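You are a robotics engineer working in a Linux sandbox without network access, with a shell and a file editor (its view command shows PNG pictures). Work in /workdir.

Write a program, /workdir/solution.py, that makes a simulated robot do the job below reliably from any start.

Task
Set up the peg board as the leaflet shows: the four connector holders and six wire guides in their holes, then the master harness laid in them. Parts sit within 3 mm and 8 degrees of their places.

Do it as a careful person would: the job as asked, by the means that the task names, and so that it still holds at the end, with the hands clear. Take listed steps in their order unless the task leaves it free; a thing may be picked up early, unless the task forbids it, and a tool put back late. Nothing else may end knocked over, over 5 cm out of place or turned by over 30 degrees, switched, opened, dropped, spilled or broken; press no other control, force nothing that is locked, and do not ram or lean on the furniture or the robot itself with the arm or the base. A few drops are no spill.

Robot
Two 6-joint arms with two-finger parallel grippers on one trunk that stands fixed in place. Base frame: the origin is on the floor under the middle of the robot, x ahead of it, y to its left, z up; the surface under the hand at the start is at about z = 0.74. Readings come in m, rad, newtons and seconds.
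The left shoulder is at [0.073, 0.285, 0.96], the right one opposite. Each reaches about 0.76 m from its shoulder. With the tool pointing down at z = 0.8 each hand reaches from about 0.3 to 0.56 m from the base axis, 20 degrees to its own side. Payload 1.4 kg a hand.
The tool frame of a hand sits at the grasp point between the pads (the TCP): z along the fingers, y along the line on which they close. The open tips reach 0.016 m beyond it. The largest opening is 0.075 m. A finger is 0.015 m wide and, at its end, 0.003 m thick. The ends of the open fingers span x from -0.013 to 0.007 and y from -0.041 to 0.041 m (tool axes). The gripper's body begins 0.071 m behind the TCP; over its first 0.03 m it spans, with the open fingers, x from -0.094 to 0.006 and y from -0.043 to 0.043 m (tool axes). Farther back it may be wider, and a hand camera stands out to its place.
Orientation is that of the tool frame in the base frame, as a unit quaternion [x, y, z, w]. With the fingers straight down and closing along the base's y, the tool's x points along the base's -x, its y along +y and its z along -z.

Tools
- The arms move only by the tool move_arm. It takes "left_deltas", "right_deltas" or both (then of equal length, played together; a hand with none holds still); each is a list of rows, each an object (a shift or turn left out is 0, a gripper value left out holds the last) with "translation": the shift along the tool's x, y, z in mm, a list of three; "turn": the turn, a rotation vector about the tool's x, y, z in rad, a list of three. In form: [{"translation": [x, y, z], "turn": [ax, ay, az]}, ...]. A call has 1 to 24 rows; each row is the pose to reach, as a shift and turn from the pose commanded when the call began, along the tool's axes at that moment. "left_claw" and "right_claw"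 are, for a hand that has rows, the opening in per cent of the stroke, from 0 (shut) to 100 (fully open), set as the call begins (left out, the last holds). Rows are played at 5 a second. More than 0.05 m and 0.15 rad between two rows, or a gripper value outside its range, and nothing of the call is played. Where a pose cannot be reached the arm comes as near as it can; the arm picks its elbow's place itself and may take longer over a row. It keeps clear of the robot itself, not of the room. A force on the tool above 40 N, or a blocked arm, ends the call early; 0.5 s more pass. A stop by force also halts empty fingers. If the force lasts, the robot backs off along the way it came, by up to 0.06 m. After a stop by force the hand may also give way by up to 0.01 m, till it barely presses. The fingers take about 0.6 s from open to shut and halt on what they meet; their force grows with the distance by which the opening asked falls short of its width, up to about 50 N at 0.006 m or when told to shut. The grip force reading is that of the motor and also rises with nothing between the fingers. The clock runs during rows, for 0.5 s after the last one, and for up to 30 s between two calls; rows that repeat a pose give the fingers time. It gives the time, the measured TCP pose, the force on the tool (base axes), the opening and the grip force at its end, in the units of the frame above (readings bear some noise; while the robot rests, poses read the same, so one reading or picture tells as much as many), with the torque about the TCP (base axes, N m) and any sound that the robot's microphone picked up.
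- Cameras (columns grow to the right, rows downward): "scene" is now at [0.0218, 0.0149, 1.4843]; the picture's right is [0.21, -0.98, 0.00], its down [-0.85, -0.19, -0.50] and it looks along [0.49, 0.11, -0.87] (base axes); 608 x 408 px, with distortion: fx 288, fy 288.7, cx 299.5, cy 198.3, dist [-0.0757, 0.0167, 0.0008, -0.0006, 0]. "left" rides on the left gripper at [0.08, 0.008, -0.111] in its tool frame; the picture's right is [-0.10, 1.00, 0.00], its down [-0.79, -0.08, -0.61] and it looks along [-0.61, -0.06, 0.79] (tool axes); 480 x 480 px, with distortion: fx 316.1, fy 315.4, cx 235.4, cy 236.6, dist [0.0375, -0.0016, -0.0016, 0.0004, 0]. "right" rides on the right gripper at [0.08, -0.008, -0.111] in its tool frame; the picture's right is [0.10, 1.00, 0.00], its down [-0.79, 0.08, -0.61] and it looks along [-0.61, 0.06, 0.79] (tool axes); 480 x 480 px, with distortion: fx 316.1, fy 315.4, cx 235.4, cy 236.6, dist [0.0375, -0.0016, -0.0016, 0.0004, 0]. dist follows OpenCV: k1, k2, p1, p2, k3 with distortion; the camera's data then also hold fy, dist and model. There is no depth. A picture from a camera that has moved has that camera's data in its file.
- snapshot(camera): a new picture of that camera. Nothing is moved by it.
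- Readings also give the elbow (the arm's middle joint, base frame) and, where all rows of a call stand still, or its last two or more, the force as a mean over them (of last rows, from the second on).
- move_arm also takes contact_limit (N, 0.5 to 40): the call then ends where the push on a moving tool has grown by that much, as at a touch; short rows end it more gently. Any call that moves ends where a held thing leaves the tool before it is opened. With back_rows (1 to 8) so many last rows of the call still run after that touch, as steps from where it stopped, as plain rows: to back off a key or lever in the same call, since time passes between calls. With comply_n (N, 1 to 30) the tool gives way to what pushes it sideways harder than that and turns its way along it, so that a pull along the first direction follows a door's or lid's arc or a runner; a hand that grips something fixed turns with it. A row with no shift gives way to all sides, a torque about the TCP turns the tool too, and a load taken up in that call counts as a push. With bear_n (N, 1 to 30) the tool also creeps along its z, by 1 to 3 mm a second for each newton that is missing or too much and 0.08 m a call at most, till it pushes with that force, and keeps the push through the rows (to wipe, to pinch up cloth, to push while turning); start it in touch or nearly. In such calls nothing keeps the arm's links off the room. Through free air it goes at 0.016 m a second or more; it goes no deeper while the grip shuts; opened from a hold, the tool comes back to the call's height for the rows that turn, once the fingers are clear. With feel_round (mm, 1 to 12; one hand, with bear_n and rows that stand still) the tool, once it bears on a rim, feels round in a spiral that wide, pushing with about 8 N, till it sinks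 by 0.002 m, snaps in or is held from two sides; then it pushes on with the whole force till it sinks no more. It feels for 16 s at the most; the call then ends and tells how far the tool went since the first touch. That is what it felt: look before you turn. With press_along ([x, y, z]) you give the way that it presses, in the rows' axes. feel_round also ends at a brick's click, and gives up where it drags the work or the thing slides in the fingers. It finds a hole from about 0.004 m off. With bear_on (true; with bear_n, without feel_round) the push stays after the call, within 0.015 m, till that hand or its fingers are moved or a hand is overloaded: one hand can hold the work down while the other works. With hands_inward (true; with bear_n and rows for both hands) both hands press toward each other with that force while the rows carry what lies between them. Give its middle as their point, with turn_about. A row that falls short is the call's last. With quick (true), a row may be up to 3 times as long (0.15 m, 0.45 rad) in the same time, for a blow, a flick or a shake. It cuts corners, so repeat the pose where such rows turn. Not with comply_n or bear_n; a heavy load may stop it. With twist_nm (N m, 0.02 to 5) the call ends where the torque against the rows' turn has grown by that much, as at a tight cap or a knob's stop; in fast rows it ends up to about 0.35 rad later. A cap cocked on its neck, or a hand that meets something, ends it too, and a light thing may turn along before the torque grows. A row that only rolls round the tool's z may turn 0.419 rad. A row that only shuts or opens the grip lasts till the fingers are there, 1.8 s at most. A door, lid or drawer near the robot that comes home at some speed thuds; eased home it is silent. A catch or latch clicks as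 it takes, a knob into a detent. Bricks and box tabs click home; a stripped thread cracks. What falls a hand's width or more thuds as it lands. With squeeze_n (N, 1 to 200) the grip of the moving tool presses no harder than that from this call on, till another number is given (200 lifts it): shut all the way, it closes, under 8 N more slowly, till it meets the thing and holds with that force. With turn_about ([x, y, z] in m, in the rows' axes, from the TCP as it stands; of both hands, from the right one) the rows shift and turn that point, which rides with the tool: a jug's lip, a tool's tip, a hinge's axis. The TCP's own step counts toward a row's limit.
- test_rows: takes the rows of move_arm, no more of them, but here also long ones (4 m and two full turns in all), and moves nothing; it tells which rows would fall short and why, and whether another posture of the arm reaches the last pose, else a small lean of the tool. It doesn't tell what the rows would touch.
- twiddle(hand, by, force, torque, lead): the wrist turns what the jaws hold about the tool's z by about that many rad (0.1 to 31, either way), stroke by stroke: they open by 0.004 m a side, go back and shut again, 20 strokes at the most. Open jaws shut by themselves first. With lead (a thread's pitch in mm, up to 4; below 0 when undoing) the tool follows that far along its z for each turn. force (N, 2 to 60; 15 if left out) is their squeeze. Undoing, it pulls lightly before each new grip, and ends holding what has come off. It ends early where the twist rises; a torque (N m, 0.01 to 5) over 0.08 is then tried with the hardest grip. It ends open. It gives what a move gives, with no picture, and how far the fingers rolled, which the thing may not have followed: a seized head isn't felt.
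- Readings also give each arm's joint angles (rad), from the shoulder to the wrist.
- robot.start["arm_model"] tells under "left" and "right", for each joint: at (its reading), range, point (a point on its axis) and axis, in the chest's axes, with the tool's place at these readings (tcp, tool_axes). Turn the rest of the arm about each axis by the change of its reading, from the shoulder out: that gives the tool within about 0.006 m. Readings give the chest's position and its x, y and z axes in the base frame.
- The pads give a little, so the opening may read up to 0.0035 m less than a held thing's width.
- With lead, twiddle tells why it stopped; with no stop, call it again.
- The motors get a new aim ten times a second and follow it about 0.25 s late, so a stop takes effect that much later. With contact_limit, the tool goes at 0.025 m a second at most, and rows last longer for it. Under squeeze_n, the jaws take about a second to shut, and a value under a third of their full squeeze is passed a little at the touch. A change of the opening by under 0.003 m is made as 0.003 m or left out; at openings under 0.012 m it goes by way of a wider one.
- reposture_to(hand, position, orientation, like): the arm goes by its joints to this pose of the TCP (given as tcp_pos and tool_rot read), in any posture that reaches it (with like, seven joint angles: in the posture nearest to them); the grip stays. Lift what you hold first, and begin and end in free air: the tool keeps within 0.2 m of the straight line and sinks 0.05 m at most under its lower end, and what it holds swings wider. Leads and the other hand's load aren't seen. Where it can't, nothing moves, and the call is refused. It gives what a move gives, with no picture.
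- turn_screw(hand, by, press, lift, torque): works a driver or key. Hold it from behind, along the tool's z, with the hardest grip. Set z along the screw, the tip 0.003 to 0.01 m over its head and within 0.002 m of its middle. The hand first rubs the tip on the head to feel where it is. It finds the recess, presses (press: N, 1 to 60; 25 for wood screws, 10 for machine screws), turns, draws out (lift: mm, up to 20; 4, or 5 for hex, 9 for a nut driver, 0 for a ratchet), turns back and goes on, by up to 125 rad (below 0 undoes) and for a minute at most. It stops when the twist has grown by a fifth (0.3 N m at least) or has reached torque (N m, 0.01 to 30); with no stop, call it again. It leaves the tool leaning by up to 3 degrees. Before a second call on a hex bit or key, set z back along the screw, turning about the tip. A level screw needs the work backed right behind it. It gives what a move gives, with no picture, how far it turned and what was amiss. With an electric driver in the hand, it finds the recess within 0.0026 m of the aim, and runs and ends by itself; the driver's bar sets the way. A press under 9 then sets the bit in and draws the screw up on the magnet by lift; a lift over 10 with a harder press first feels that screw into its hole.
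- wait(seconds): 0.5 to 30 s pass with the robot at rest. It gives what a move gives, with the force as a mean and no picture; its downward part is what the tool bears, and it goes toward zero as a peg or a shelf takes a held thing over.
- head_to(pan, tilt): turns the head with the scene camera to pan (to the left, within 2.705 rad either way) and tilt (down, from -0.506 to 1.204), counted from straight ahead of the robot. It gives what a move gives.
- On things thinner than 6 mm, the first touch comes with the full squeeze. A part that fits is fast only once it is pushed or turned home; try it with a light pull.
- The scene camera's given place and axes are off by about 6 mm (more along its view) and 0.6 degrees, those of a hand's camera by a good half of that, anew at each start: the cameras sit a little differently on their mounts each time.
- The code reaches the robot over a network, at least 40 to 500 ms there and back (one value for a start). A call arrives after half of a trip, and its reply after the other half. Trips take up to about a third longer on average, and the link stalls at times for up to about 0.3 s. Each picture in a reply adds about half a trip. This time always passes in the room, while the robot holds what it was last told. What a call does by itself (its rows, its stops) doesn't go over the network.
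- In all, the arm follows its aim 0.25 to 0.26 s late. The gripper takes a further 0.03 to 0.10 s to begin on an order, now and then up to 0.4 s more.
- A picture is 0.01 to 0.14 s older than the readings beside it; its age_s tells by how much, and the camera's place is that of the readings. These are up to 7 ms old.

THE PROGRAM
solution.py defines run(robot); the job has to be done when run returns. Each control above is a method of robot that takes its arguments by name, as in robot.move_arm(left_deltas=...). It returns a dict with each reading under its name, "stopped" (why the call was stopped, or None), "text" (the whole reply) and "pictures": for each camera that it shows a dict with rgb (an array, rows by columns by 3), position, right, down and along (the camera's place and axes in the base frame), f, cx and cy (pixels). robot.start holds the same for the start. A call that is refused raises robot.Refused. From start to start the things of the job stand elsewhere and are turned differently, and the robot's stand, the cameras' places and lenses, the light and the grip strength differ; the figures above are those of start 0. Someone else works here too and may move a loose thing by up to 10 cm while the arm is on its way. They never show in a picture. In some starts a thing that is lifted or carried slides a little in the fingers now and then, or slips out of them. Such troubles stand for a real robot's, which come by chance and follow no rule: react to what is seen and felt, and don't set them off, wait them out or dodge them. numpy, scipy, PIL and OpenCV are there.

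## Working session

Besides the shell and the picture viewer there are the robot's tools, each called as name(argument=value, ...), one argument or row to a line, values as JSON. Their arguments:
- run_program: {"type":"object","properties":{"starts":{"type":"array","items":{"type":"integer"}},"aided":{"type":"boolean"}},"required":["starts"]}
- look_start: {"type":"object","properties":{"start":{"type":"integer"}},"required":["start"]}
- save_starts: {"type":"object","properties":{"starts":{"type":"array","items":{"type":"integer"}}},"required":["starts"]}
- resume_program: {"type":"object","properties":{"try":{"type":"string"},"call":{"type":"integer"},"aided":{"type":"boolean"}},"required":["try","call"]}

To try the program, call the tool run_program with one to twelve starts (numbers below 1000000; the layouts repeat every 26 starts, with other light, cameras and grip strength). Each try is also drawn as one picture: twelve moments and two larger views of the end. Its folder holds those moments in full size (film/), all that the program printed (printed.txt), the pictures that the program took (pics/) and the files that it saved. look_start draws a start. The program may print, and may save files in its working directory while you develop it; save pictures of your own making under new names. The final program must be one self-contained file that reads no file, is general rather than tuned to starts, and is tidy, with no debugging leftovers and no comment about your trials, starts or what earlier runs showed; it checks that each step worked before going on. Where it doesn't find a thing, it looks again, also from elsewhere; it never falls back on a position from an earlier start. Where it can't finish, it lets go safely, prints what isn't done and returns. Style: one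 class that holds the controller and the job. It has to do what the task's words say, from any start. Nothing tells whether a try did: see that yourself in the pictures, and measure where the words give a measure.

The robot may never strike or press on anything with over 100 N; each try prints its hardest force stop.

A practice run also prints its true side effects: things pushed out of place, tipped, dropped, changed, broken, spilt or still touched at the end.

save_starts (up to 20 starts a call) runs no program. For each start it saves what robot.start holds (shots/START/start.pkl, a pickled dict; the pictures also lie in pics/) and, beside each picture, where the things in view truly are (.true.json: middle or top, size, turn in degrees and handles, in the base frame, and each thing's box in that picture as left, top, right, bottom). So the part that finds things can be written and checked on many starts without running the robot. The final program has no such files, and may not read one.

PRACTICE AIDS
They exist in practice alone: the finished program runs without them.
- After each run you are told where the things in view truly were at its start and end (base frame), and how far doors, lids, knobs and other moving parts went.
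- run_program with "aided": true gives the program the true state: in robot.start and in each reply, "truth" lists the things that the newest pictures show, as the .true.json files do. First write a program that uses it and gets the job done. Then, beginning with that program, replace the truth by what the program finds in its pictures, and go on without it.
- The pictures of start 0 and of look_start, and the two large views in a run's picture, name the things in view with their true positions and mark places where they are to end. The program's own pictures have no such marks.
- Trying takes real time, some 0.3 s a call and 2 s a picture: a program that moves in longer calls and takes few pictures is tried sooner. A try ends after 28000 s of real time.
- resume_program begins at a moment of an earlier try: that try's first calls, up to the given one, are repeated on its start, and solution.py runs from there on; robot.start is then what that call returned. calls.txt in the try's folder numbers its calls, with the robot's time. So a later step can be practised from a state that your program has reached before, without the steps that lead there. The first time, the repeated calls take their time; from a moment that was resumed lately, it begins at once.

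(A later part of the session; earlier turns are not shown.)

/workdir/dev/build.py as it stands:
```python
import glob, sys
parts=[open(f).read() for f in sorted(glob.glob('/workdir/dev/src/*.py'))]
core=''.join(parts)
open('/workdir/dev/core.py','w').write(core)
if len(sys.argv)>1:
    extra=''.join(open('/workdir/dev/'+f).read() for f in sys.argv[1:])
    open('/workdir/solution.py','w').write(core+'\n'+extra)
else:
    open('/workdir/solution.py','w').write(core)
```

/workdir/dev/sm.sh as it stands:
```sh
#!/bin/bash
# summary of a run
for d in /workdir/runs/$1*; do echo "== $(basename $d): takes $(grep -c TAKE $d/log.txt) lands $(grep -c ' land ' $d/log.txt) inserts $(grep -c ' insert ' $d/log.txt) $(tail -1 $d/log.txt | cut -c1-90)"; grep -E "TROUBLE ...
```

View /tmp/m.png

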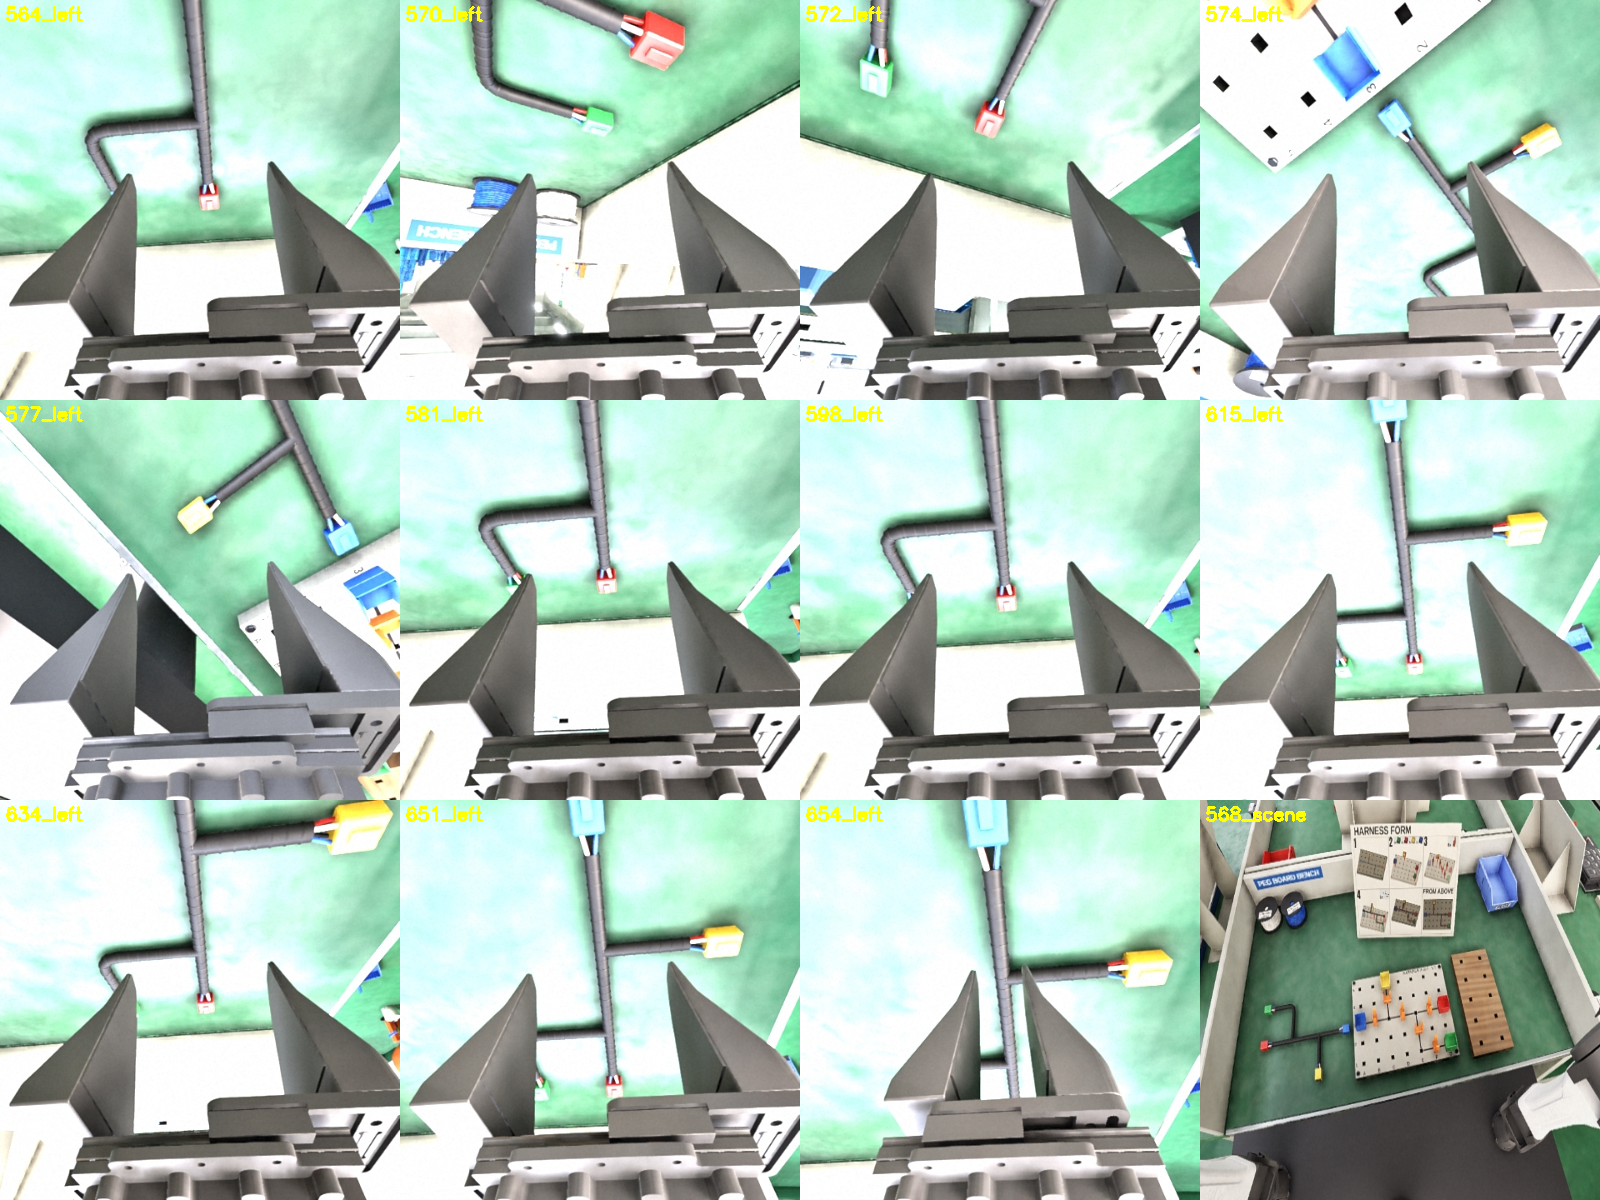

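```bash
cd /workdir/dev; python3 build.py spy.py; cat src/32_board.py
```

```text
    # ---------------------------------------------------------------- pictures and calibration

    def look(self, camera):
        """A new picture with the camera's pose in the world frame; the board's holes correct that pose."""
        view = dict(self.call("snapshot", camera=camera)["pictures"][camera])
        left, _, right = np.linalg.svd(np.array([view["right"], view["down"], view["along"]], float).T)
        view.update(camera=camera, pose=frame(view["position"], left @ right), fixed=False)
        view["holes"] = self.dark_spots(view)
        if camera in HANDS:
            q = arm_joints(camera, view["pose"] @ invert(camera_mount(camera)))
            tool = self.tool_at(camera, q, self.drive[camera])
            view.update(q=q, drive=self.drive[camera].copy(), width=self.width(camera), tool=tool,
                        pose=tool @ self.mount[camera])
            if len(view["holes"]):
                beyond = carry(view["pose"], 0.3 * sight_lines(view, view["holes"]))
                view["holes"] = view["holes"][in_sight(view, beyond, [], 0)]
        on_board = np.zeros(view["rgb"].shape[:2], np.uint8)
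        if self.board is not None:
            self.fix_on_board(view)
            paint(on_board, view, [carry(self.board, 0.97 * FURNITURE[1][1::2])])
        if camera in HANDS:
            view["tool"] = view["pose"] @ invert(self.mount[camera])
        if view["fixed"] and view["found"].sum() >= 12:
            between = pixels_of(view, carry(self.board, HOLE_GRID[view["found"]] + [0.018, 0.018, 0.0]))
            self.whites[camera].append(np.median(sample(view["rgb"], between[None])[0], 0))
        view["maps"] = colour_maps(view["rgb"], np.median(self.whites[camera] or [np.full(3, 200.0)], 0), on_board > 0)
        return view

    @staticmethod
    def dark_spots(view):
        """Centres of the small black spots on a light ground."""
        near = view["camera"] in HANDS
        grey = view["rgb"].max(2).astype(np.float32)
        size = 35 if near else 11
        ground = cv2.morphologyEx(cv2.GaussianBlur(grey, (0, 0), 1.0), cv2.MORPH_CLOSE, np.ones((size, size), np.uint8))
        ratio = grey / np.maximum(ground, 1.0)
        dark, soft = (0.24, 0.32) if near else (0.5, 0.7)
        count, labels, boxes, _ = cv2.connectedComponentsWithStats(((ratio < dark) & (ground > 45)).astype(np.uint8))
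        spots = []
        for label in range(1, count):
            x, y, w, h, area = boxes[label]
            if not (8 if near else 2) <= area <= 900 or min(x, y, grey.shape[1] - x - w, grey.shape[0] - y - h) < 3:
                continue
            window = np.s_[max(y - 5, 0):y + h + 5, max(x - 5, 0):x + w + 5]
            spot = (labels[window] == label).astype(np.uint8)
            grown = [cv2.dilate(spot, np.ones((n, n), np.uint8)) > 0 for n in (3, 5, 9)]
            if (ratio[window][grown[2] & ~grown[1]] > 0.68).mean() < 0.62:
                continue
            weight = np.clip((soft - ratio[window]) / (soft - 0.12), 0, 1) * grown[0]
            rows, columns = np.indices(spot.shape)
            spots.append([(weight * columns).sum() / weight.sum() + window[1].start,
                          (weight * rows).sum() / weight.sum() + window[0].start])
        return np.array(spots).reshape(-1, 2)

    @staticmethod
    def fit_camera(view, pose, points, spread, gates):
        """Refines a camera pose on dark spots at known points; gives it with the matches and their information."""
        tree, start, fit = cKDTree(view["holes"]), pose, None
        for gate in gates:
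            local = carry(invert(pose), points)
            distance, nearest = tree.query(project(view, local))
            found = (distance < gate) & (local[:, 2] > 0.05)
            if found.sum() < 3:
                return None
            for _ in range(3):
                guesses = pose @ nudge(np.vstack([np.zeros(6), 1e-5 * np.eye(6)]))
                pixels = project(view, carry(invert(guesses), points[found])).reshape(7, -1)
                miss = view["holes"][nearest[found]].ravel() - pixels[0]
                slope = (pixels[1:] - pixels[0]) / 1e-5
                weighted = slope / (0.2 ** 2 * (1 + (miss / (0.3 * gate)) ** 2))
                information = weighted @ slope.T
                pull = step_between(pose, start) / spread ** 2
                pose = pose @ nudge(np.linalg.solve(information + np.diag(spread ** -2.0), weighted @ miss + pull))
            fit = {"pose": pose, "found": found, "information": information}
        return fit

    def fix_on_board(self, view):
        """Corrects a view's pose by the board's holes, and lets the arm's calibration learn from it."""
        if len(view["holes"]) < 4:
            return
        camera, points = view["camera"], carry(self.board, HOLE_GRID)
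        known = camera in HANDS and len(self.fixes[camera]) >= 4
        if known:
            spread = np.r_[[0.012] * 3, [0.004] * 3] * (0.5 if camera in self.calibrated else 1.0)
            fit = self.fit_camera(view, view["pose"], points, spread, (10, 4, 1.5, 1.0))
        else:
            span = np.radians(np.arange(-8, 8.1, 1.0) if camera in HANDS else np.arange(-2, 2.1, 0.5))
            guesses = view["pose"] @ frame(rotation=turn(list(itertools.product(span, span, span[::2]))))
            distance = cKDTree(view["holes"]).query(project(view, carry(invert(guesses), points)))[0]
            order = np.argsort(-np.exp(-distance ** 2 / (50 if camera in HANDS else 8)).sum(1))[:60:4]
            spread = np.r_[[0.1] * 3, [0.03] * 3] if camera in HANDS else np.r_[[0.02] * 3, [0.012] * 3]
            gates = (10, 5, 2.5, 1.2) if camera in HANDS else (5, 2.5, 1.5)
            fits = [f for f in (self.fit_camera(view, guesses[i], points, spread, gates) for i in order) if f]
            fits = [f for f in fits if np.linalg.norm(f["pose"][:3, 3] - view["pose"][:3, 3]) < 0.038]
            fit = max(fits, key=lambda f: f["found"].sum(), default=None)
        if fit is None or fit["found"].sum() < (5 if known else 12):
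            return
        view.update(pose=fit["pose"], fixed=True, found=fit["found"])
        if camera in HANDS:
            noise = np.linalg.inv(fit["information"] + np.eye(6)) + np.diag(np.r_[[0.0015] * 3, [0.0004] * 3] ** 2)
            weights = np.linalg.cholesky(np.linalg.inv(noise)).T
            self.fixes[camera].append((view["q"], view["drive"], fit["pose"], weights))
            self.calibrate(camera)

    def calibrate(self, hand):
        """Fits the arm's errors to all the camera poses that the board has given, and to its fingertips."""
        fixes = self.fixes[hand][:10] + self.fixes[hand][10:][-60:]
        q, drive, poses, weights = (np.array(column) for column in zip(*fixes))
        errors, count = self.errors[hand], len(CALIBRATION_MEAN)
        for _ in range(4 if len(q) < 6 else 1):
            guesses = errors + np.vstack([np.zeros(count), 1e-6 * np.eye(count)])
            mounts = calibrated_mount(hand, guesses)
            steps = step_between(poses, calibrated_tool(hand, q, drive, guesses[:, None]) @ mounts[:, None])
            miss = (weights @ steps[..., None]).reshape(count + 1, -1)
            trust = np.repeat(1 / (1 + (miss[0].reshape(-1, 6) ** 2).mean(1) / 9), 6) ** (len(q) >= 6)
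            if hand in self.fingertips:
                lens, pixels = self.fingertips[hand]
                off = (project(lens, carry(invert(mounts), OPEN_FINGERTIPS)) - pixels).reshape(-1, 4) / 0.4
                miss, trust = np.hstack([miss, off]), np.r_[trust, np.ones(4)]
            slope = (miss[1:] - miss[0]) / 1e-6
            pull = (errors - CALIBRATION_MEAN) / CALIBRATION_SPREAD ** 2
            normal = slope * trust @ slope.T + np.diag(CALIBRATION_SPREAD ** -2.0)
            errors = errors - np.linalg.solve(normal, slope * trust @ miss[0] + pull)
        self.errors[hand], self.mount[hand] = errors, calibrated_mount(hand, errors)

    def find_fingertips(self, hand, views):
        """Finds the open fingers' tips, which stand still in these views while the board behind them moves."""
        grey = np.percentile([view["rgb"].mean(2) for view in views], 80, axis=0)
        expected, tips = project(views[0], carry(invert(self.mount[hand]), OPEN_FINGERTIPS)), []
        for x, y in np.round(expected).astype(int) - 24:
            window = grey[y:y + 54, x:x + 48]
            light, dark = np.median(window[:10]), np.percentile(window[-16:], 15)
            share = np.clip((light - window) / max(light - dark, 1.0), 0, 1)
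            labels = cv2.connectedComponents((share > 0.55).astype(np.uint8))[1]
            finger = labels == np.bincount(labels[-1], minlength=2)[1:].argmax() + 1
            share *= cv2.dilate(finger.astype(np.uint8), np.ones((3, 3), np.uint8))
            widths = share.sum(1)
            top = int(np.argmax(widths > 2.5))
            if top > 0:
                tips.append([x + np.average(np.arange(48), weights=share[top:top + 2].sum(0)),
                             y + top - (widths[top] - 2.5) / (widths[top] - widths[top - 1])])
        if len(tips) == 2 and np.abs(tips - expected).max() < 14 and np.ptp(tips - expected, axis=0).max() < 7:
            self.fingertips[hand] = views[0], np.array(tips)
            self.calibrate(hand)

    @staticmethod
    def match_lattice(points, lattice, pitch, tolerance):
        """The level pose of a lattice of holes that explains most of these points, and how many."""
        if len(points) < 4:
            return None, 0
        tree, best = cKDTree(points[:, :2]), (None, 0)
        for i, j in sorted(tree.query_pairs(1.08 * pitch)):
            edge = points[j] - points[i]
            if np.linalg.norm(edge) < 0.92 * pitch:
                continue
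            for quarter in (0, 1):
                yaw = np.arctan2(edge[1], edge[0]) + quarter * np.pi / 2
                rotation = about(2, (yaw + np.pi / 2) % np.pi - np.pi / 2)
                poses = frame(points[i] - lattice @ rotation.T, rotation)
                distance = tree.query(carry(poses, lattice)[..., :2])[0]
                score = np.exp(-(distance / (2 * tolerance)) ** 2).sum(1)
                if score.max() > best[1]:
                    best = poses[score.argmax()], score.max()
        pose, found = best[0], np.zeros(1, bool)
        for gate in (3, 2, 1) if pose is not None else ():
            distance, nearest = tree.query(carry(pose, lattice)[:, :2])
            found = distance < gate * tolerance
            if found.sum() < 3:
                return None, 0
            pose = level_fit(lattice[found], points[nearest[found]])
        return pose, int(found.sum())

    def overview(self, head):
        """A picture of the bench from the scene camera, with the head at this pan and tilt."""
        self.call("head_to", pan=head[0], tilt=head[1])
        self.call("wait", seconds=0.5)
        return self.look("scene")

    def find_board(self):
        """Finds the board in the scene camera's picture; that fixes the world frame."""
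        for view in map(self.overview, HEAD_POSES):
            if len(view["holes"]) >= 20:
                holes = points_at_height(view, view["holes"], BOARD_Z)
                pose, count = self.match_lattice(holes, HOLE_GRID, PITCH, 0.007)
                if count >= 27:
                    self.board = pose
                    return
        raise RuntimeError("the peg board was not found")

    def use(self, hand):
        """Gets the other arm out of the way, and calibrates this one on the board if that is still to do."""
        self.park(HANDS[hand == HANDS[0]])
        if hand in self.calibrated:
            return
        targets = carry(self.board, box((-0.03,), (-0.1, 0.0, 0.1), (0.0,)))
        azimuth, elevation, distance, roll = box(np.radians(np.arange(-150, 151, 30)), np.radians([32, 50, 68, 82]),
                                                 (0.22, 0.29, 0.36), (-0.45, 0.0, 0.45)).T
        tools = self.viewpoint(hand, targets[:, None], distance, azimuth, elevation, roll=roll)
        postures, tools = self.vantages(hand, tools, 0.019)
        counts = np.array([self.would_see(hand, tool, carry(self.board, HOLE_GRID), []).sum() for tool in tools])
        postures, counts = postures[counts >= 16], counts[counts >= 16]
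        chosen = list(postures[np.argsort(np.abs(postures - np.median(postures, 0)).sum(1) - 0.1 * counts)[:1]])
        while 0 < len(chosen) < 9:
            chosen.append(postures[np.linalg.norm((postures[:, None] - chosen) * JOINT_WEIGHT, axis=2).min(1).argmax()])
        views = self.tour(hand, chosen[:1]) + self.tour(hand, chosen[1:])
        if sum(view["fixed"] for view in views) < 4:
            raise RuntimeError("the %s hand's camera did not find the board" % hand)
        self.calibrated.add(hand)
        self.find_fingertips(hand, views)

    def viewpoint(self, hand, target, distance, azimuth, elevation, roll=0.0):
        """Tool poses whose camera sees the target from these directions, clear of the fingers in the picture."""
        azimuth, elevation, roll = np.broadcast_arrays(azimuth, elevation, roll)
        level = np.cos(elevation)
        along = np.stack([np.cos(azimuth) * level, np.sin(azimuth) * level, -np.sin(elevation)], -1)
        right = np.stack([-np.sin(azimuth), np.cos(azimuth), 0 * azimuth], -1)
        sight = np.stack([right, np.cross(along, right), along], -1) @ about(2, roll + 0.1 * SIDE[hand])
        rotation = sight @ about(0, np.arctan(-0.3))
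        return frame(target - np.asarray(distance)[..., None] * along, rotation) @ invert(self.mount[hand])

    def vantages(self, hand, tools, gap=0.008):
        """Those of these tool poses that the arm can take in free air, with their postures."""
        tools = tools.reshape(-1, 4, 4)
        postures = self.joints_for(hand, tools, rounds=1)
        keep = np.flatnonzero(joint_room(postures) > 0.1)
        keep = keep[self.room(hand, postures[keep], self.airspace()) > gap]
        return postures[keep], tools[keep]

    def would_see(self, hand, tool, points, screens):
        """Which points the hand's camera would see from this pose of the tool."""
        view = dict(self.robot.start["pictures"][hand], pose=tool @ self.mount[hand], tool=tool, width=self.width(hand))
        return in_sight(view, points, screens, 15)

    def tour(self, hand, postures):
        """Takes a picture at each of these postures, the nearest first."""
        postures, views = list(postures), []
        while postures:
            posture = postures.pop(np.abs((np.array(postures) - self.joints(hand)) * JOINT_WEIGHT).max(1).argmin())
            if self.travel(hand, posture):
                views.append(self.look(hand))
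        return views
```

run_program(
  starts=[67,46,47,76],
  aided=true,
)

```text
start 67: the program ran to its end; ended at 1233 s after 703 calls; force stops 0; side effects: none; picture: runs/026_start67/film.png
truly, at the start (base frame, m): wire guide middle [0.598, -0.439, 0.768], turned 164.0 degrees; wire guide middle [0.241, -0.26, 0.754], turned 14.0 degrees; wire guide middle [0.57, -0.085, 0.768], turned 152.0 degrees; wire guide middle [0.338, -0.534, 0.768], turned -34.0 degrees; wire guide middle [0.229, -0.495, 0.768], turned -8.0 degrees; wire guide middle [0.286, -0.492, 0.768], turned 87.0 degrees; connector holder middle [0.577, -0.493, 0.761], turned -156.0 degrees; connector holder middle [0.563, -0.167, 0.758], turned -150.0 degrees; connector holder middle [0.543, -0.263, 0.761], turned -121.0 degrees; connector holder middle [0.346, -0.277, 0.758], turned -91.0 degrees; master harness middle [0.464, 0.325, 0.748], turned -169.0 degrees; wire spool middle [0.27, -0.785, 0.77], turned 0.0 degrees; parts bin middle [0.29, 0.675, 0.777], turned -178.0 degrees; peg stand middle [0.385, -0.38, 0.75], turned -90.0 degrees
truly, at the end (base frame, m): wire guide middle [0.38, 0.025, 0.775], turned -90.0 degrees; wire guide middle [0.33, -0.125, 0.775], turned 0.0 degrees; wire guide middle [0.43, -0.025, 0.775], turned 180.0 degrees; wire guide middle [0.38, -0.175, 0.775], turned 90.0 degrees; wire guide middle [0.28, -0.175, 0.775], turned 90.0 degrees; wire guide middle [0.38, -0.075, 0.775], turned -90.0 degrees; connector holder middle [0.38, 0.077, 0.768], turned -90.0 degrees; connector holder middle [0.482, -0.025, 0.768], turned -180.0 degrees; connector holder middle [0.38, -0.227, 0.768], turned 90.0 degrees; connector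 holder middle [0.28, -0.227, 0.768], turned 90.0 degrees; master harness middle [0.381, -0.075, 0.783], turned -90.0 degrees; parts bin middle [0.29, 0.675, 0.777], turned -178.0 degrees; wire spool middle [0.27, -0.785, 0.77], turned 0.0 degrees; peg stand middle [0.385, -0.38, 0.75], turned -90.0 degrees
Setback: the master harness is not where it was
Setback: the master harness is not where it was
Setback: the master harness is not where it was
Setback: the master harness is not where it was
Setback: the master harness is not where it was
Setback: the master harness is not where it seemed to be
The peg board is set up and the harness is laid in.

start 46: the program ran to its end; ended at 1171 s after 720 calls; force stops 0; side effects: none; picture: runs/026_start46/film.png
truly, at the start (base frame, m): wire guide middle [0.471, -0.458, 0.754], turned 162.0 degrees; wire guide middle [0.423, -0.445, 0.768], turned -82.0 degrees; wire guide middle [0.57, -0.096, 0.748], turned -5.0 degrees; wire guide middle [0.557, -0.182, 0.754], turned -94.0 degrees; wire guide middle [0.35, -0.499, 0.768], turned -124.0 degrees; wire guide middle [0.615, -0.289, 0.768], turned 70.0 degrees; connector holder middle [0.255, -0.474, 0.761], turned 43.0 degrees; connector holder middle [0.582, -0.217, 0.761], turned -46.0 degrees; connector holder middle [0.21, -0.21, 0.761], turned -101.0 degrees; connector holder middle [0.585, -0.478, 0.761], turned 131.0 degrees; master harness middle [0.384, 0.317, 0.748], turned 163.0 degrees; peg stand middle [0.385, -0.33, 0.75], turned -90.0 degrees; parts bin middle [0.29, 0.725, 0.777], turned -178.0 degrees
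truly, at the end (base frame, m): wire guide middle [0.43, 0.025, 0.775], turned 0.0 degrees; wire guide middle [0.38, -0.125, 0.775], turned 90.0 degrees; wire guide middle [0.38, 0.075, 0.775], turned 90.0 degrees; wire guide middle [0.33, -0.075, 0.775], turned -180.0 degrees; wire guide middle [0.38, -0.025, 0.775], turned -90.0 degrees; wire guide middle [0.28, -0.125, 0.775], turned -90.0 degrees; connector holder middle [0.38, 0.127, 0.768], turned -90.0 degrees; connector holder middle [0.482, 0.025, 0.768], turned 180.0 degrees; connector holder middle [0.38, -0.177, 0.768], turned 90.0 degrees; connector holder middle [0.28, -0.177, 0.768], turned 89.0 degrees; master harness middle [0.382, -0.026, 0.783], turned -91.0 degrees; parts bin middle [0.29, 0.725, 0.777], turned -178.0 degrees; wire spool middle [0.27, -0.735, 0.77], turned 0.0 degrees; peg stand middle [0.385, -0.33, 0.75], turned -90.0 degrees
The peg board is set up and the harness is laid in.

start 47: the program ran to its end; ended at 1007 s after 560 calls; force stops 0; side effects: none; picture: runs/026_start47/film.png
truly, at the start (base frame, m): wire guide middle [0.58, -0.275, 0.768], turned 140.0 degrees; wire guide middle [0.481, -0.536, 0.768], turned -23.0 degrees; wire guide middle [0.281, -0.211, 0.768], turned 44.0 degrees; wire guide middle [0.272, -0.268, 0.768], turned -6.0 degrees; wire guide middle [0.265, -0.383, 0.768], turned -7.0 degrees; connector holder middle [0.666, -0.483, 0.761], turned -23.0 degrees; connector holder middle [0.399, -0.286, 0.757], turned -86.0 degrees; connector holder middle [0.323, -0.284, 0.757], turned 2.0 degrees; connector holder middle [0.351, -0.5, 0.761], turned -76.0 degrees; master harness middle [0.412, 0.323, 0.748], turned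 -82.0 degrees; peg stand middle [0.435, -0.38, 0.75], turned -90.0 degrees
truly, at the end (base frame, m): wire guide middle [0.43, 0.025, 0.775], turned -90.0 degrees; wire guide middle [0.48, -0.025, 0.775], turned 180.0 degrees; wire guide middle [0.38, -0.125, 0.775], turned 0.0 degrees; wire guide middle [0.33, -0.175, 0.775], turned 90.0 degrees; wire guide middle [0.43, -0.075, 0.775], turned 90.0 degrees; wire guide middle [0.43, -0.175, 0.775], turned -89.0 degrees; connector holder middle [0.43, 0.077, 0.768], turned -90.0 degrees; connector holder middle [0.532, -0.025, 0.768], turned 180.0 degrees; connector holder middle [0.43, -0.227, 0.768], turned 90.0 degrees; connector holder middle [0.33, -0.227, 0.768], turned 90.0 degrees; master harness middle [0.431, -0.074, 0.783], turned -90.0 degrees; parts bin middle [0.34, 0.675, 0.777], turned -178.0 degrees; wire spool middle [0.32, -0.785, 0.77], turned 0.0 degrees; peg stand middle [0.435, -0.38, 0.75], turned -90.0 degrees
The peg board is set up and the harness is laid in.

start 76: the program ran to its end; ended at 1318 s after 759 calls; force stops 0; side effects: none; picture: runs/026_start76/film.png
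truly, at the start (base frame, m): wire guide middle [0.401, -0.608, 0.768], turned -162.0 degrees; wire guide middle [0.417, -0.326, 0.756], turned -90.0 degrees; wire guide middle [0.571, -0.212, 0.768], turned -14.0 degrees; wire guide middle [0.22, -0.375, 0.768], turned -71.0 degrees; wire guide middle [0.609, -0.451, 0.768], turned 168.0 degrees; wire guide middle [0.558, -0.264, 0.768], turned -168.0 degrees; connector holder middle [0.213, -0.22, 0.761], turned -109.0 degrees; connector holder middle [0.293, -0.328, 0.757], turned -8.0 degrees; connector holder middle [0.47, -0.602, 0.761], turned 4.0 degrees; connector holder middle [0.33, -0.536, 0.757], turned -31.0 degrees; master harness middle [0.456, 0.276, 0.748], turned 165.0 degrees; peg stand middle [0.385, -0.43, 0.75], turned -90.0 degrees
truly, at the end (base frame, m): wire guide middle [0.38, -0.025, 0.775], turned -90.0 degrees; wire guide middle [0.33, -0.175, 0.775], turned 0.0 degrees; wire guide middle [0.38, -0.125, 0.775], turned 91.0 degrees; wire guide middle [0.43, -0.075, 0.775], turned 0.0 degrees; wire guide middle [0.38, -0.225, 0.775], turned -90.0 degrees; wire guide middle [0.28, -0.225, 0.775], turned -90.0 degrees; connector holder middle [0.38, 0.027, 0.768], turned -90.0 degrees; connector holder middle [0.482, -0.075, 0.768], turned -180.0 degrees; connector holder middle [0.38, -0.277, 0.768], turned 90.0 degrees; connector holder middle [0.28, -0.277, 0.768], turned 90.0 degrees; master harness middle [0.381, -0.124, 0.783], turned -90.0 degrees; parts bin middle [0.29, 0.625, 0.777], turned -178.0 degrees; peg stand middle [0.385, -0.43, 0.75], turned -90.0 degrees; wire spool middle [0.27, -0.835, 0.77], turned 0.0 degrees
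Setback: the right arm cannot reach there
The peg board is set up and the harness is laid in.
```

```bash
cd /workdir/dev; python3 build.py; cmp /workdir/solution.py final_v2.py && echo restored; ./sm.sh 026
```

```text
restored
== 026_start46: takes 18 lands 16 inserts 13 [720 1171] END cpu 74 [0, 1, 2, 3, 8, 4, 5, 6, 9, 7, 10]
== 026_start47: takes 13 lands 13 inserts 10 [560 1007] END cpu 63 [0, 1, 2, 3, 5, 6, 7, 4, 8, 9, 10]
== 026_start67: takes 20 lands 13 inserts 10 [703 1233] END cpu 68 [0, 1, 2, 3, 5, 7, 9, 6, 8, 4, 10]
      5 [538 898] TROUBLE RuntimeError('the master harness is not where it was')
      1 [689 1198] TROUBLE RuntimeError('the master harness is not where it seemed to be')
== 026_start76: takes 19 lands 14 inserts 11 [759 1318] END cpu 82 [0, 1, 2, 3, 9, 7, 5, 6, 8, 4, 10]
      1 [345 576] TROUBLE RuntimeError('the right arm cannot reach there')
```

```bash
cd /workdir/runs; cmp /workdir/solution.py /workdir/dev/final_v2.py && echo clean; sed -n '/INSPECT/,$p' 026_start67/log.txt | cut -c1-190; echo; grep -B8 -A8 TROUBLE 026_start76/log.txt | cut -c1-190
```

```text
clean
[474 776] INSPECT
[487 803] survey 10 spots, views 118 - 123 cpu 37
[487 803]  note blue0 (-0,150,-0 t0 y-90) seat 0 TRUE err [-0.0, -0.2, -0.1] tilt 0/0 yaw -90/-90
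[487 803]  note red1 (0,-150,0 t0 y90) seat 1 TRUE err [0.2, 0.1, 0.2] tilt 0/0 yaw 90/90
[487 803]  note yellow2 (100,50,0 t0 y-180) seat 2 TRUE err [-0.4, 0.2, 0.2] tilt 0/0 yaw -180/-180
[487 803]  note green3 (-100,-150,0 t0 y90) seat 3 TRUE err [-0.0, -0.1, 0.4] tilt 0/0 yaw 90/90
[487 803]  note orange4 (-0,0,-0 t0 y-90) seat 5 TRUE err [-0.2, 0.1, -0.0] tilt 0/0 yaw -90/-90
[487 803]  note orange5 (-100,-100,0 t0 y90) seat 7 TRUE err [-0.0, -0.0, 0.3] tilt 0/0 yaw 90/90
[487 803]  note orange6 (-50,-50,0 t0 y180) seat 9 TRUE err [0.4, 0.1, 0.0] tilt 0/0 yaw 180/0
[487 803]  note orange7 (-0,-100,0 t0 y-90) seat 6 TRUE err [-0.2, 0.1, 0.2] tilt 0/0 yaw -90/90
[487 803]  note orange8 (50,50,0 t0 y180) seat 8 TRUE err [0.1, 0.2, 0.2] tilt 0/0 yaw 180/180
[487 803]  note orange9 (-0,100,0 t0 y91) seat 4 TRUE err [-0.1, 0.0, 0.2] tilt 0/0 yaw 91/-90
[500 832] survey 4 spots, views 124 - 128 cpu 38
[500 832]  note master10 (82,402,-20 t1 y-169) seat None TRUE err [-1.2, 0.9, 1.4] tilt 1/0 yaw -169/-169
[500 832] TAKE master10 (82,402,-20 t1 y-169) left g651 w11 lean 7>8 to (2,360,-21 t0 y90) cpu 40
[503 838]   confirm v129 0 [0.45] moved [-0.3, -0.5, 0.3] 0.0 deg TRUE err [-1.4, 0.4, 1.7] tilt 1/0 yaw -169/-169
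[506 842]   confirm v130 0 [0.49] moved [-0.1, 0.5, 0.0] 0.0 deg TRUE err [-1.5, 0.9, 1.7] tilt 1/0 yaw -169/-169
[509 848]   grip w10.1 glides [[-0.1, 0.2, -0.5], [-0.8, -0.6, -0.9], [-0.3, -0.4, 0.4], [0.1, 0.0, -0.1]]
[511 851]   hold v131 0 w10.1 0.51 0.51 chg [0.1, -0.1, -0.1] [-0.1, 0.0, -0.2] TRUE err [-1.1, 1.3, 1.9] tilt 1/0 yaw -169/-169
[515 858]   hold v132 0 w10.1 0.54 0.53 chg [-0.0, -0.1, 0.1] [-0.1, 0.0, -0.1] TRUE err [-0.1, 2.9, 1.6] tilt 0/1 yaw 91/90
[515 858]  lay (2,360,-21 t0 y90)
[517 861]   hold v133 0 w10.1 0.47 0.45 chg [-0.0, -0.0, -0.0] [-0.1, -0.0, -0.0] TRUE err [-0.4, 1.6, 1.5] tilt 0/1 yaw 90/90
[522 870]   pushed [[1.4, -0.5, 0.8], [0.9, -0.6, -0.3], [0.5, -0.5, 0.2], [1.7, 0.3, 4.2]] [0.5, 0.7, 5.8]
[535 893] survey 4 spots, views 134 - 137 cpu 43
[535 893]  note master10 (3,359,-20 t0 y90) seat None TRUE err [-0.3, 1.0, 0.5] tilt 0/0 yaw 90/90
[535 893] TAKE master10 (3,359,-20 t0 y90) left g754 w11 lean 15>15 to (0,0,14 t0 y-90) cpu 44
[538 898]  note master10 False seat None 
[538 898]   confirm v138 0 [0.34] moved [0.4, 0.4, 0.0] 0.0 deg TRUE err [0.2, 1.4, 0.5] tilt 0/0 yaw 90/90
[538 898] TROUBLE RuntimeError('the master harness is not where it was')
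[538 898] STOCK
[542 904] stock done; missing [] True True
[551 924] survey 4 spots, views 140 - 143 cpu 45
[551 924]  note master10 (3,359,-21 t0 y90) seat None TRUE err [-0.4, 1.2, 0.1] tilt 0/0 yaw 90/90
[551 924] TAKE master10 (3,359,-21 t0 y90) left g751 w11 lean 23>22 to (0,0,14 t0 y-90) cpu 46
[555 934]  note master10 False seat None 
[555 934]   confirm v144 0 [0.29] moved [0.7, -0.2, -0.0] 0.0 deg TRUE err [0.3, 1.1, 0.1] tilt 0/0 yaw 90/90
[555 934] TROUBLE RuntimeError('the master harness is not where it was')
[555 934] STOCK
[559 940] stock done; missing [] True True
[568 961] survey 4 spots, views 146 - 149 cpu 47
[568 961]  note master10 (3,359,-20 t0 y90) seat None TRUE err [-0.1, 1.2, 0.7] tilt 0/0 yaw 90/90
[568 961] TAKE master10 (3,359,-20 t0 y90) left g755 w11 lean 15>15 to (0,0,14 t0 y-90) cpu 47
[572 971]  note master10 False seat None 
[572 971]   confirm v150 0 [0.34] moved [0.6, -0.5, -0.0] 0.0 deg TRUE err [0.6, 0.7, 0.7] tilt 0/0 yaw 90/90
[572 971] TROUBLE RuntimeError('the master harness is not where it was')
[572 971] STOCK
[576 977] stock done; missing [] True True
[586 999] survey 4 spots, views 152 - 155 cpu 49
[586 999]  note master10 (4,359,-20 t0 y90) seat None TRUE err [0.0, 0.9, 0.6] tilt 0/0 yaw 90/90
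[586 999] TAKE master10 (4,359,-20 t0 y90) left g104 w11 lean 8>8 to (0,0,14 t0 y-90) cpu 49
[589 1003]  note master10 False seat None 
[589 1003]   confirm v156 0 [0.38] moved [0.3, -0.7, 0.1] 0.0 deg TRUE err [0.4, 0.2, 0.7] tilt 0/0 yaw 90/90
[589 1003] TROUBLE RuntimeError('the master harness is not where it was')
[589 1003] STOCK
[593 1010] stock done; missing [] True True
[604 1035] survey 4 spots, views 158 - 161 cpu 50
[604 1035]  note master10 (3,359,-20 t0 y90) seat None TRUE err [-0.3, 0.8, 0.8] tilt 0/0 yaw 90/90
[604 1035] TAKE master10 (3,359,-20 t0 y90) left g313 w11 lean 22>22 to (0,0,14 t0 y-90) cpu 51
[608 1044]  note master10 False seat None 
[608 1044]   confirm v162 0 [0.34] moved [0.4, 0.1, -0.1] 0.2 deg TRUE err [0.1, 0.8, 0.8] tilt 0/0 yaw 90/90
[608 1044] TROUBLE RuntimeError('the master harness is not where it was')
[608 1044] STOCK
[612 1051] stock done; missing [] True True
[621 1071] survey 4 spots, views 164 - 167 cpu 52
[621 1071]  note master10 (4,359,-20 t0 y90) seat None TRUE err [0.0, 0.8, 0.9] tilt 0/0 yaw 90/90
[621 1071] TAKE master10 (4,359,-20 t0 y90) left g0 w11 lean 0>0 to (0,0,14 t0 y-90) cpu 53
[625 1081]   confirm v168 0 [0.45] moved [0.1, -0.1, 0.2] 0.2 deg TRUE err [0.1, 0.7, 1.1] tilt 0/0 yaw 90/90
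[628 1085]   confirm v169 0 [0.47] moved [0.4, -0.2, -0.4] 0.1 deg TRUE err [0.5, 0.5, 0.6] tilt 0/0 yaw 90/90
[631 1091]   grip w10.2 glides [[1.4, 0.1, 1.5], [0.4, -1.2, 1.0], [0.6, 0.1, 0.9], [0.5, 0.4, -0.1]]
[633 1094]   hold v170 0 w10.2 0.38 0.4 chg [0.1, -0.0, 0.2] [0.3, -0.1, 0.0] TRUE err [0.3, 1.2, 1.6] tilt 0/1 yaw 90/90
[637 1104]   hold v171 1 w10.2 0.49 0.44 chg [0.1, -0.2, -0.3] [0.1, 0.0, -0.1] TRUE err [0.1, 0.4, 1.5] tilt 1/0 yaw -90/-90
[637 1104]  lay (0,0,14 t0 y-90)
[639 1106]   hold v172 1 w10.2 0.47 0.47 chg [0.0, -0.0, -0.2] [-0.1, 0.0, -0.1] TRUE err [-0.2, -0.0, 1.7] tilt 1/1 yaw -90/-90
[643 1114]   pushed [[0.8, -1.5, -2.5], [-0.9, -0.4, 0.6], [-1.0, -0.3, 0.0], [-0.0, -1.8, 4.3]] [0.9, -1.3, 3.9]
[653 1130] survey 4 spots, views 173 - 175 cpu 57
[653 1130]  note master10 (2,-3,13 t1 y-90) seat None TRUE err [1.1, -0.7, -0.7] tilt 1/0 yaw -90/-90
[653 1130] TAKE master10 (2,-3,13 t1 y-90) right g859 w11 lean 22>22 to (0,0,14 t0 y-90) cpu 59
[659 1146]   confirm v176 1 [0.85] moved [-1.5, 0.5, 1.0] 0.5 deg TRUE err [-0.4, -0.2, 0.3] tilt 0/0 yaw -90/-90
[662 1150]   confirm v177 1 [0.81] moved [0.0, -0.6, 0.8] 0.1 deg TRUE err [-0.4, -0.8, 1.0] tilt 0/0 yaw -90/-90
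[665 1156]   grip w10.2 glides [[0.9, -1.4, 2.8], [0.7, -0.8, -0.4], [0.3, -0.4, 0.8], [0.2, -0.3, -0.3]]
[667 1158]   hold v178 1 w10.2 0.61 0.63 chg [-0.3, 0.2, 0.2] [0.3, -0.2, -0.1] TRUE err [0.4, -0.5, 0.9] tilt 1/1 yaw -90/-90
[670 1162]   hold v179 1 w10.2 0.66 0.66 chg [-0.2, 0.0, 0.2] [0.1, 0.0, -0.0] TRUE err [0.1, -0.4, 0.2] tilt 0/0 yaw -90/-90
[670 1162]  lay (0,0,14 t0 y-90)
[672 1165]   hold v180 1 w10.2 0.67 0.67 chg [-0.0, -0.0, 0.1] [-0.0, -0.0, 0.0] TRUE err [-0.4, 0.0, 0.0] tilt 1/0 yaw -90/-90
[676 1173]   pushed [[-0.2, -1.1, -0.7], [-0.6, -0.2, -1.3], [-0.6, 0.2, -0.6], [-0.1, -0.1, 3.8]] [1.1, -0.6, 6.9]
[689 1198] survey 4 spots, views 181 - 183 cpu 63
[689 1198]  note master10 False seat None 
[689 1198] TROUBLE RuntimeError('the master harness is not where it seemed to be')
[689 1198] STOCK
[694 1210] stock done; missing [] True True
[701 1225] survey 4 spots, views 185 - 187 cpu 66
[701 1225]  note master10 (1,0,13 t1 y-90) seat 10 TRUE err [1.1, 0.2, -0.5] tilt 1/0 yaw -90/-90
[703 1233] END cpu 68 [0, 1, 2, 3, 5, 7, 9, 6, 8, 4, 10]

[327 548]  insert (0,100,0 t0 y90)
[329 551]   hold v86 1 w27.1 0.93 False chg [0.1, 0.1, -0.0] [0.0, 0.1, 0.0] TRUE err [0.3, 0.2, 0.7] tilt 0/0 yaw 90/-90
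[334 558]   land 3 steps [-0.2, 0.3, -3.1]
[336 561]   pushed [[-0.2, 0.6, 1.0], [-0.3, 0.7, 4.8]] [-1.0, 0.7, 4.9]
[341 568]   confirm v87 1 [0.95] moved [0.3, 0.0, -0.1] 0.2 deg TRUE err [0.3, 0.0, -0.1] tilt 0/0 yaw 90/-90
[341 568]  note orange9 (0,100,-0 t0 y90) seat 4 TRUE err [0.3, 0.0, -0.1] tilt 0/0 yaw 90/-90
[341 568] TAKE orange5 (178,-139,-7 t0 y-168) right g2110 w28 lean 7>8 to (0,0,0 t0 y-90) cpu 35
[344 574]   confirm v88 0 [0.93] moved [1.5, 0.5, 0.4] 0.3 deg TRUE err [1.1, 1.0, 0.3] tilt 0/0 yaw -167/-168
[345 576] TROUBLE RuntimeError('the right arm cannot reach there')
[345 576] STOCK
[349 583] stock done; missing [] True True
[349 583] TAKE orange6 (191,-86,-8 t0 y166) right g572 w28 lean 15>15 to (0,0,0 t0 y-90) cpu 37
[352 591]   confirm v90 0 [0.94] moved [0.6, -1.4, 0.4] 0.0 deg TRUE err [0.1, -0.8, -0.3] tilt 0/0 yaw 166/-14
[355 594]   confirm v91 0 [0.95] moved [0.2, -0.2, 0.0] 0.0 deg TRUE err [0.2, -1.0, -0.3] tilt 0/0 yaw 166/-14
[361 604]   grip w27.3 glides [[-2.8, 0.3, -0.8], [-1.5, 0.2, -1.1], [2.3, -0.4, 1.9], [-4.0, -1.0, -3.9]]
[363 608]   hold v92 0 w27.3 0.91 False chg [0.0, 0.1, -0.1] [-0.5, 0.6, 0.1] TRUE err [-1.1, 0.3, -1.6] tilt 1/1 yaw 166/-13
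[366 613]   hold v93 1 w27.3 0.83 0.85 chg [-0.2, 0.1, 0.3] [-0.0, -0.3, -0.1] TRUE err [0.1, -0.5, 1.0] tilt 0/1 yaw -90/91
```

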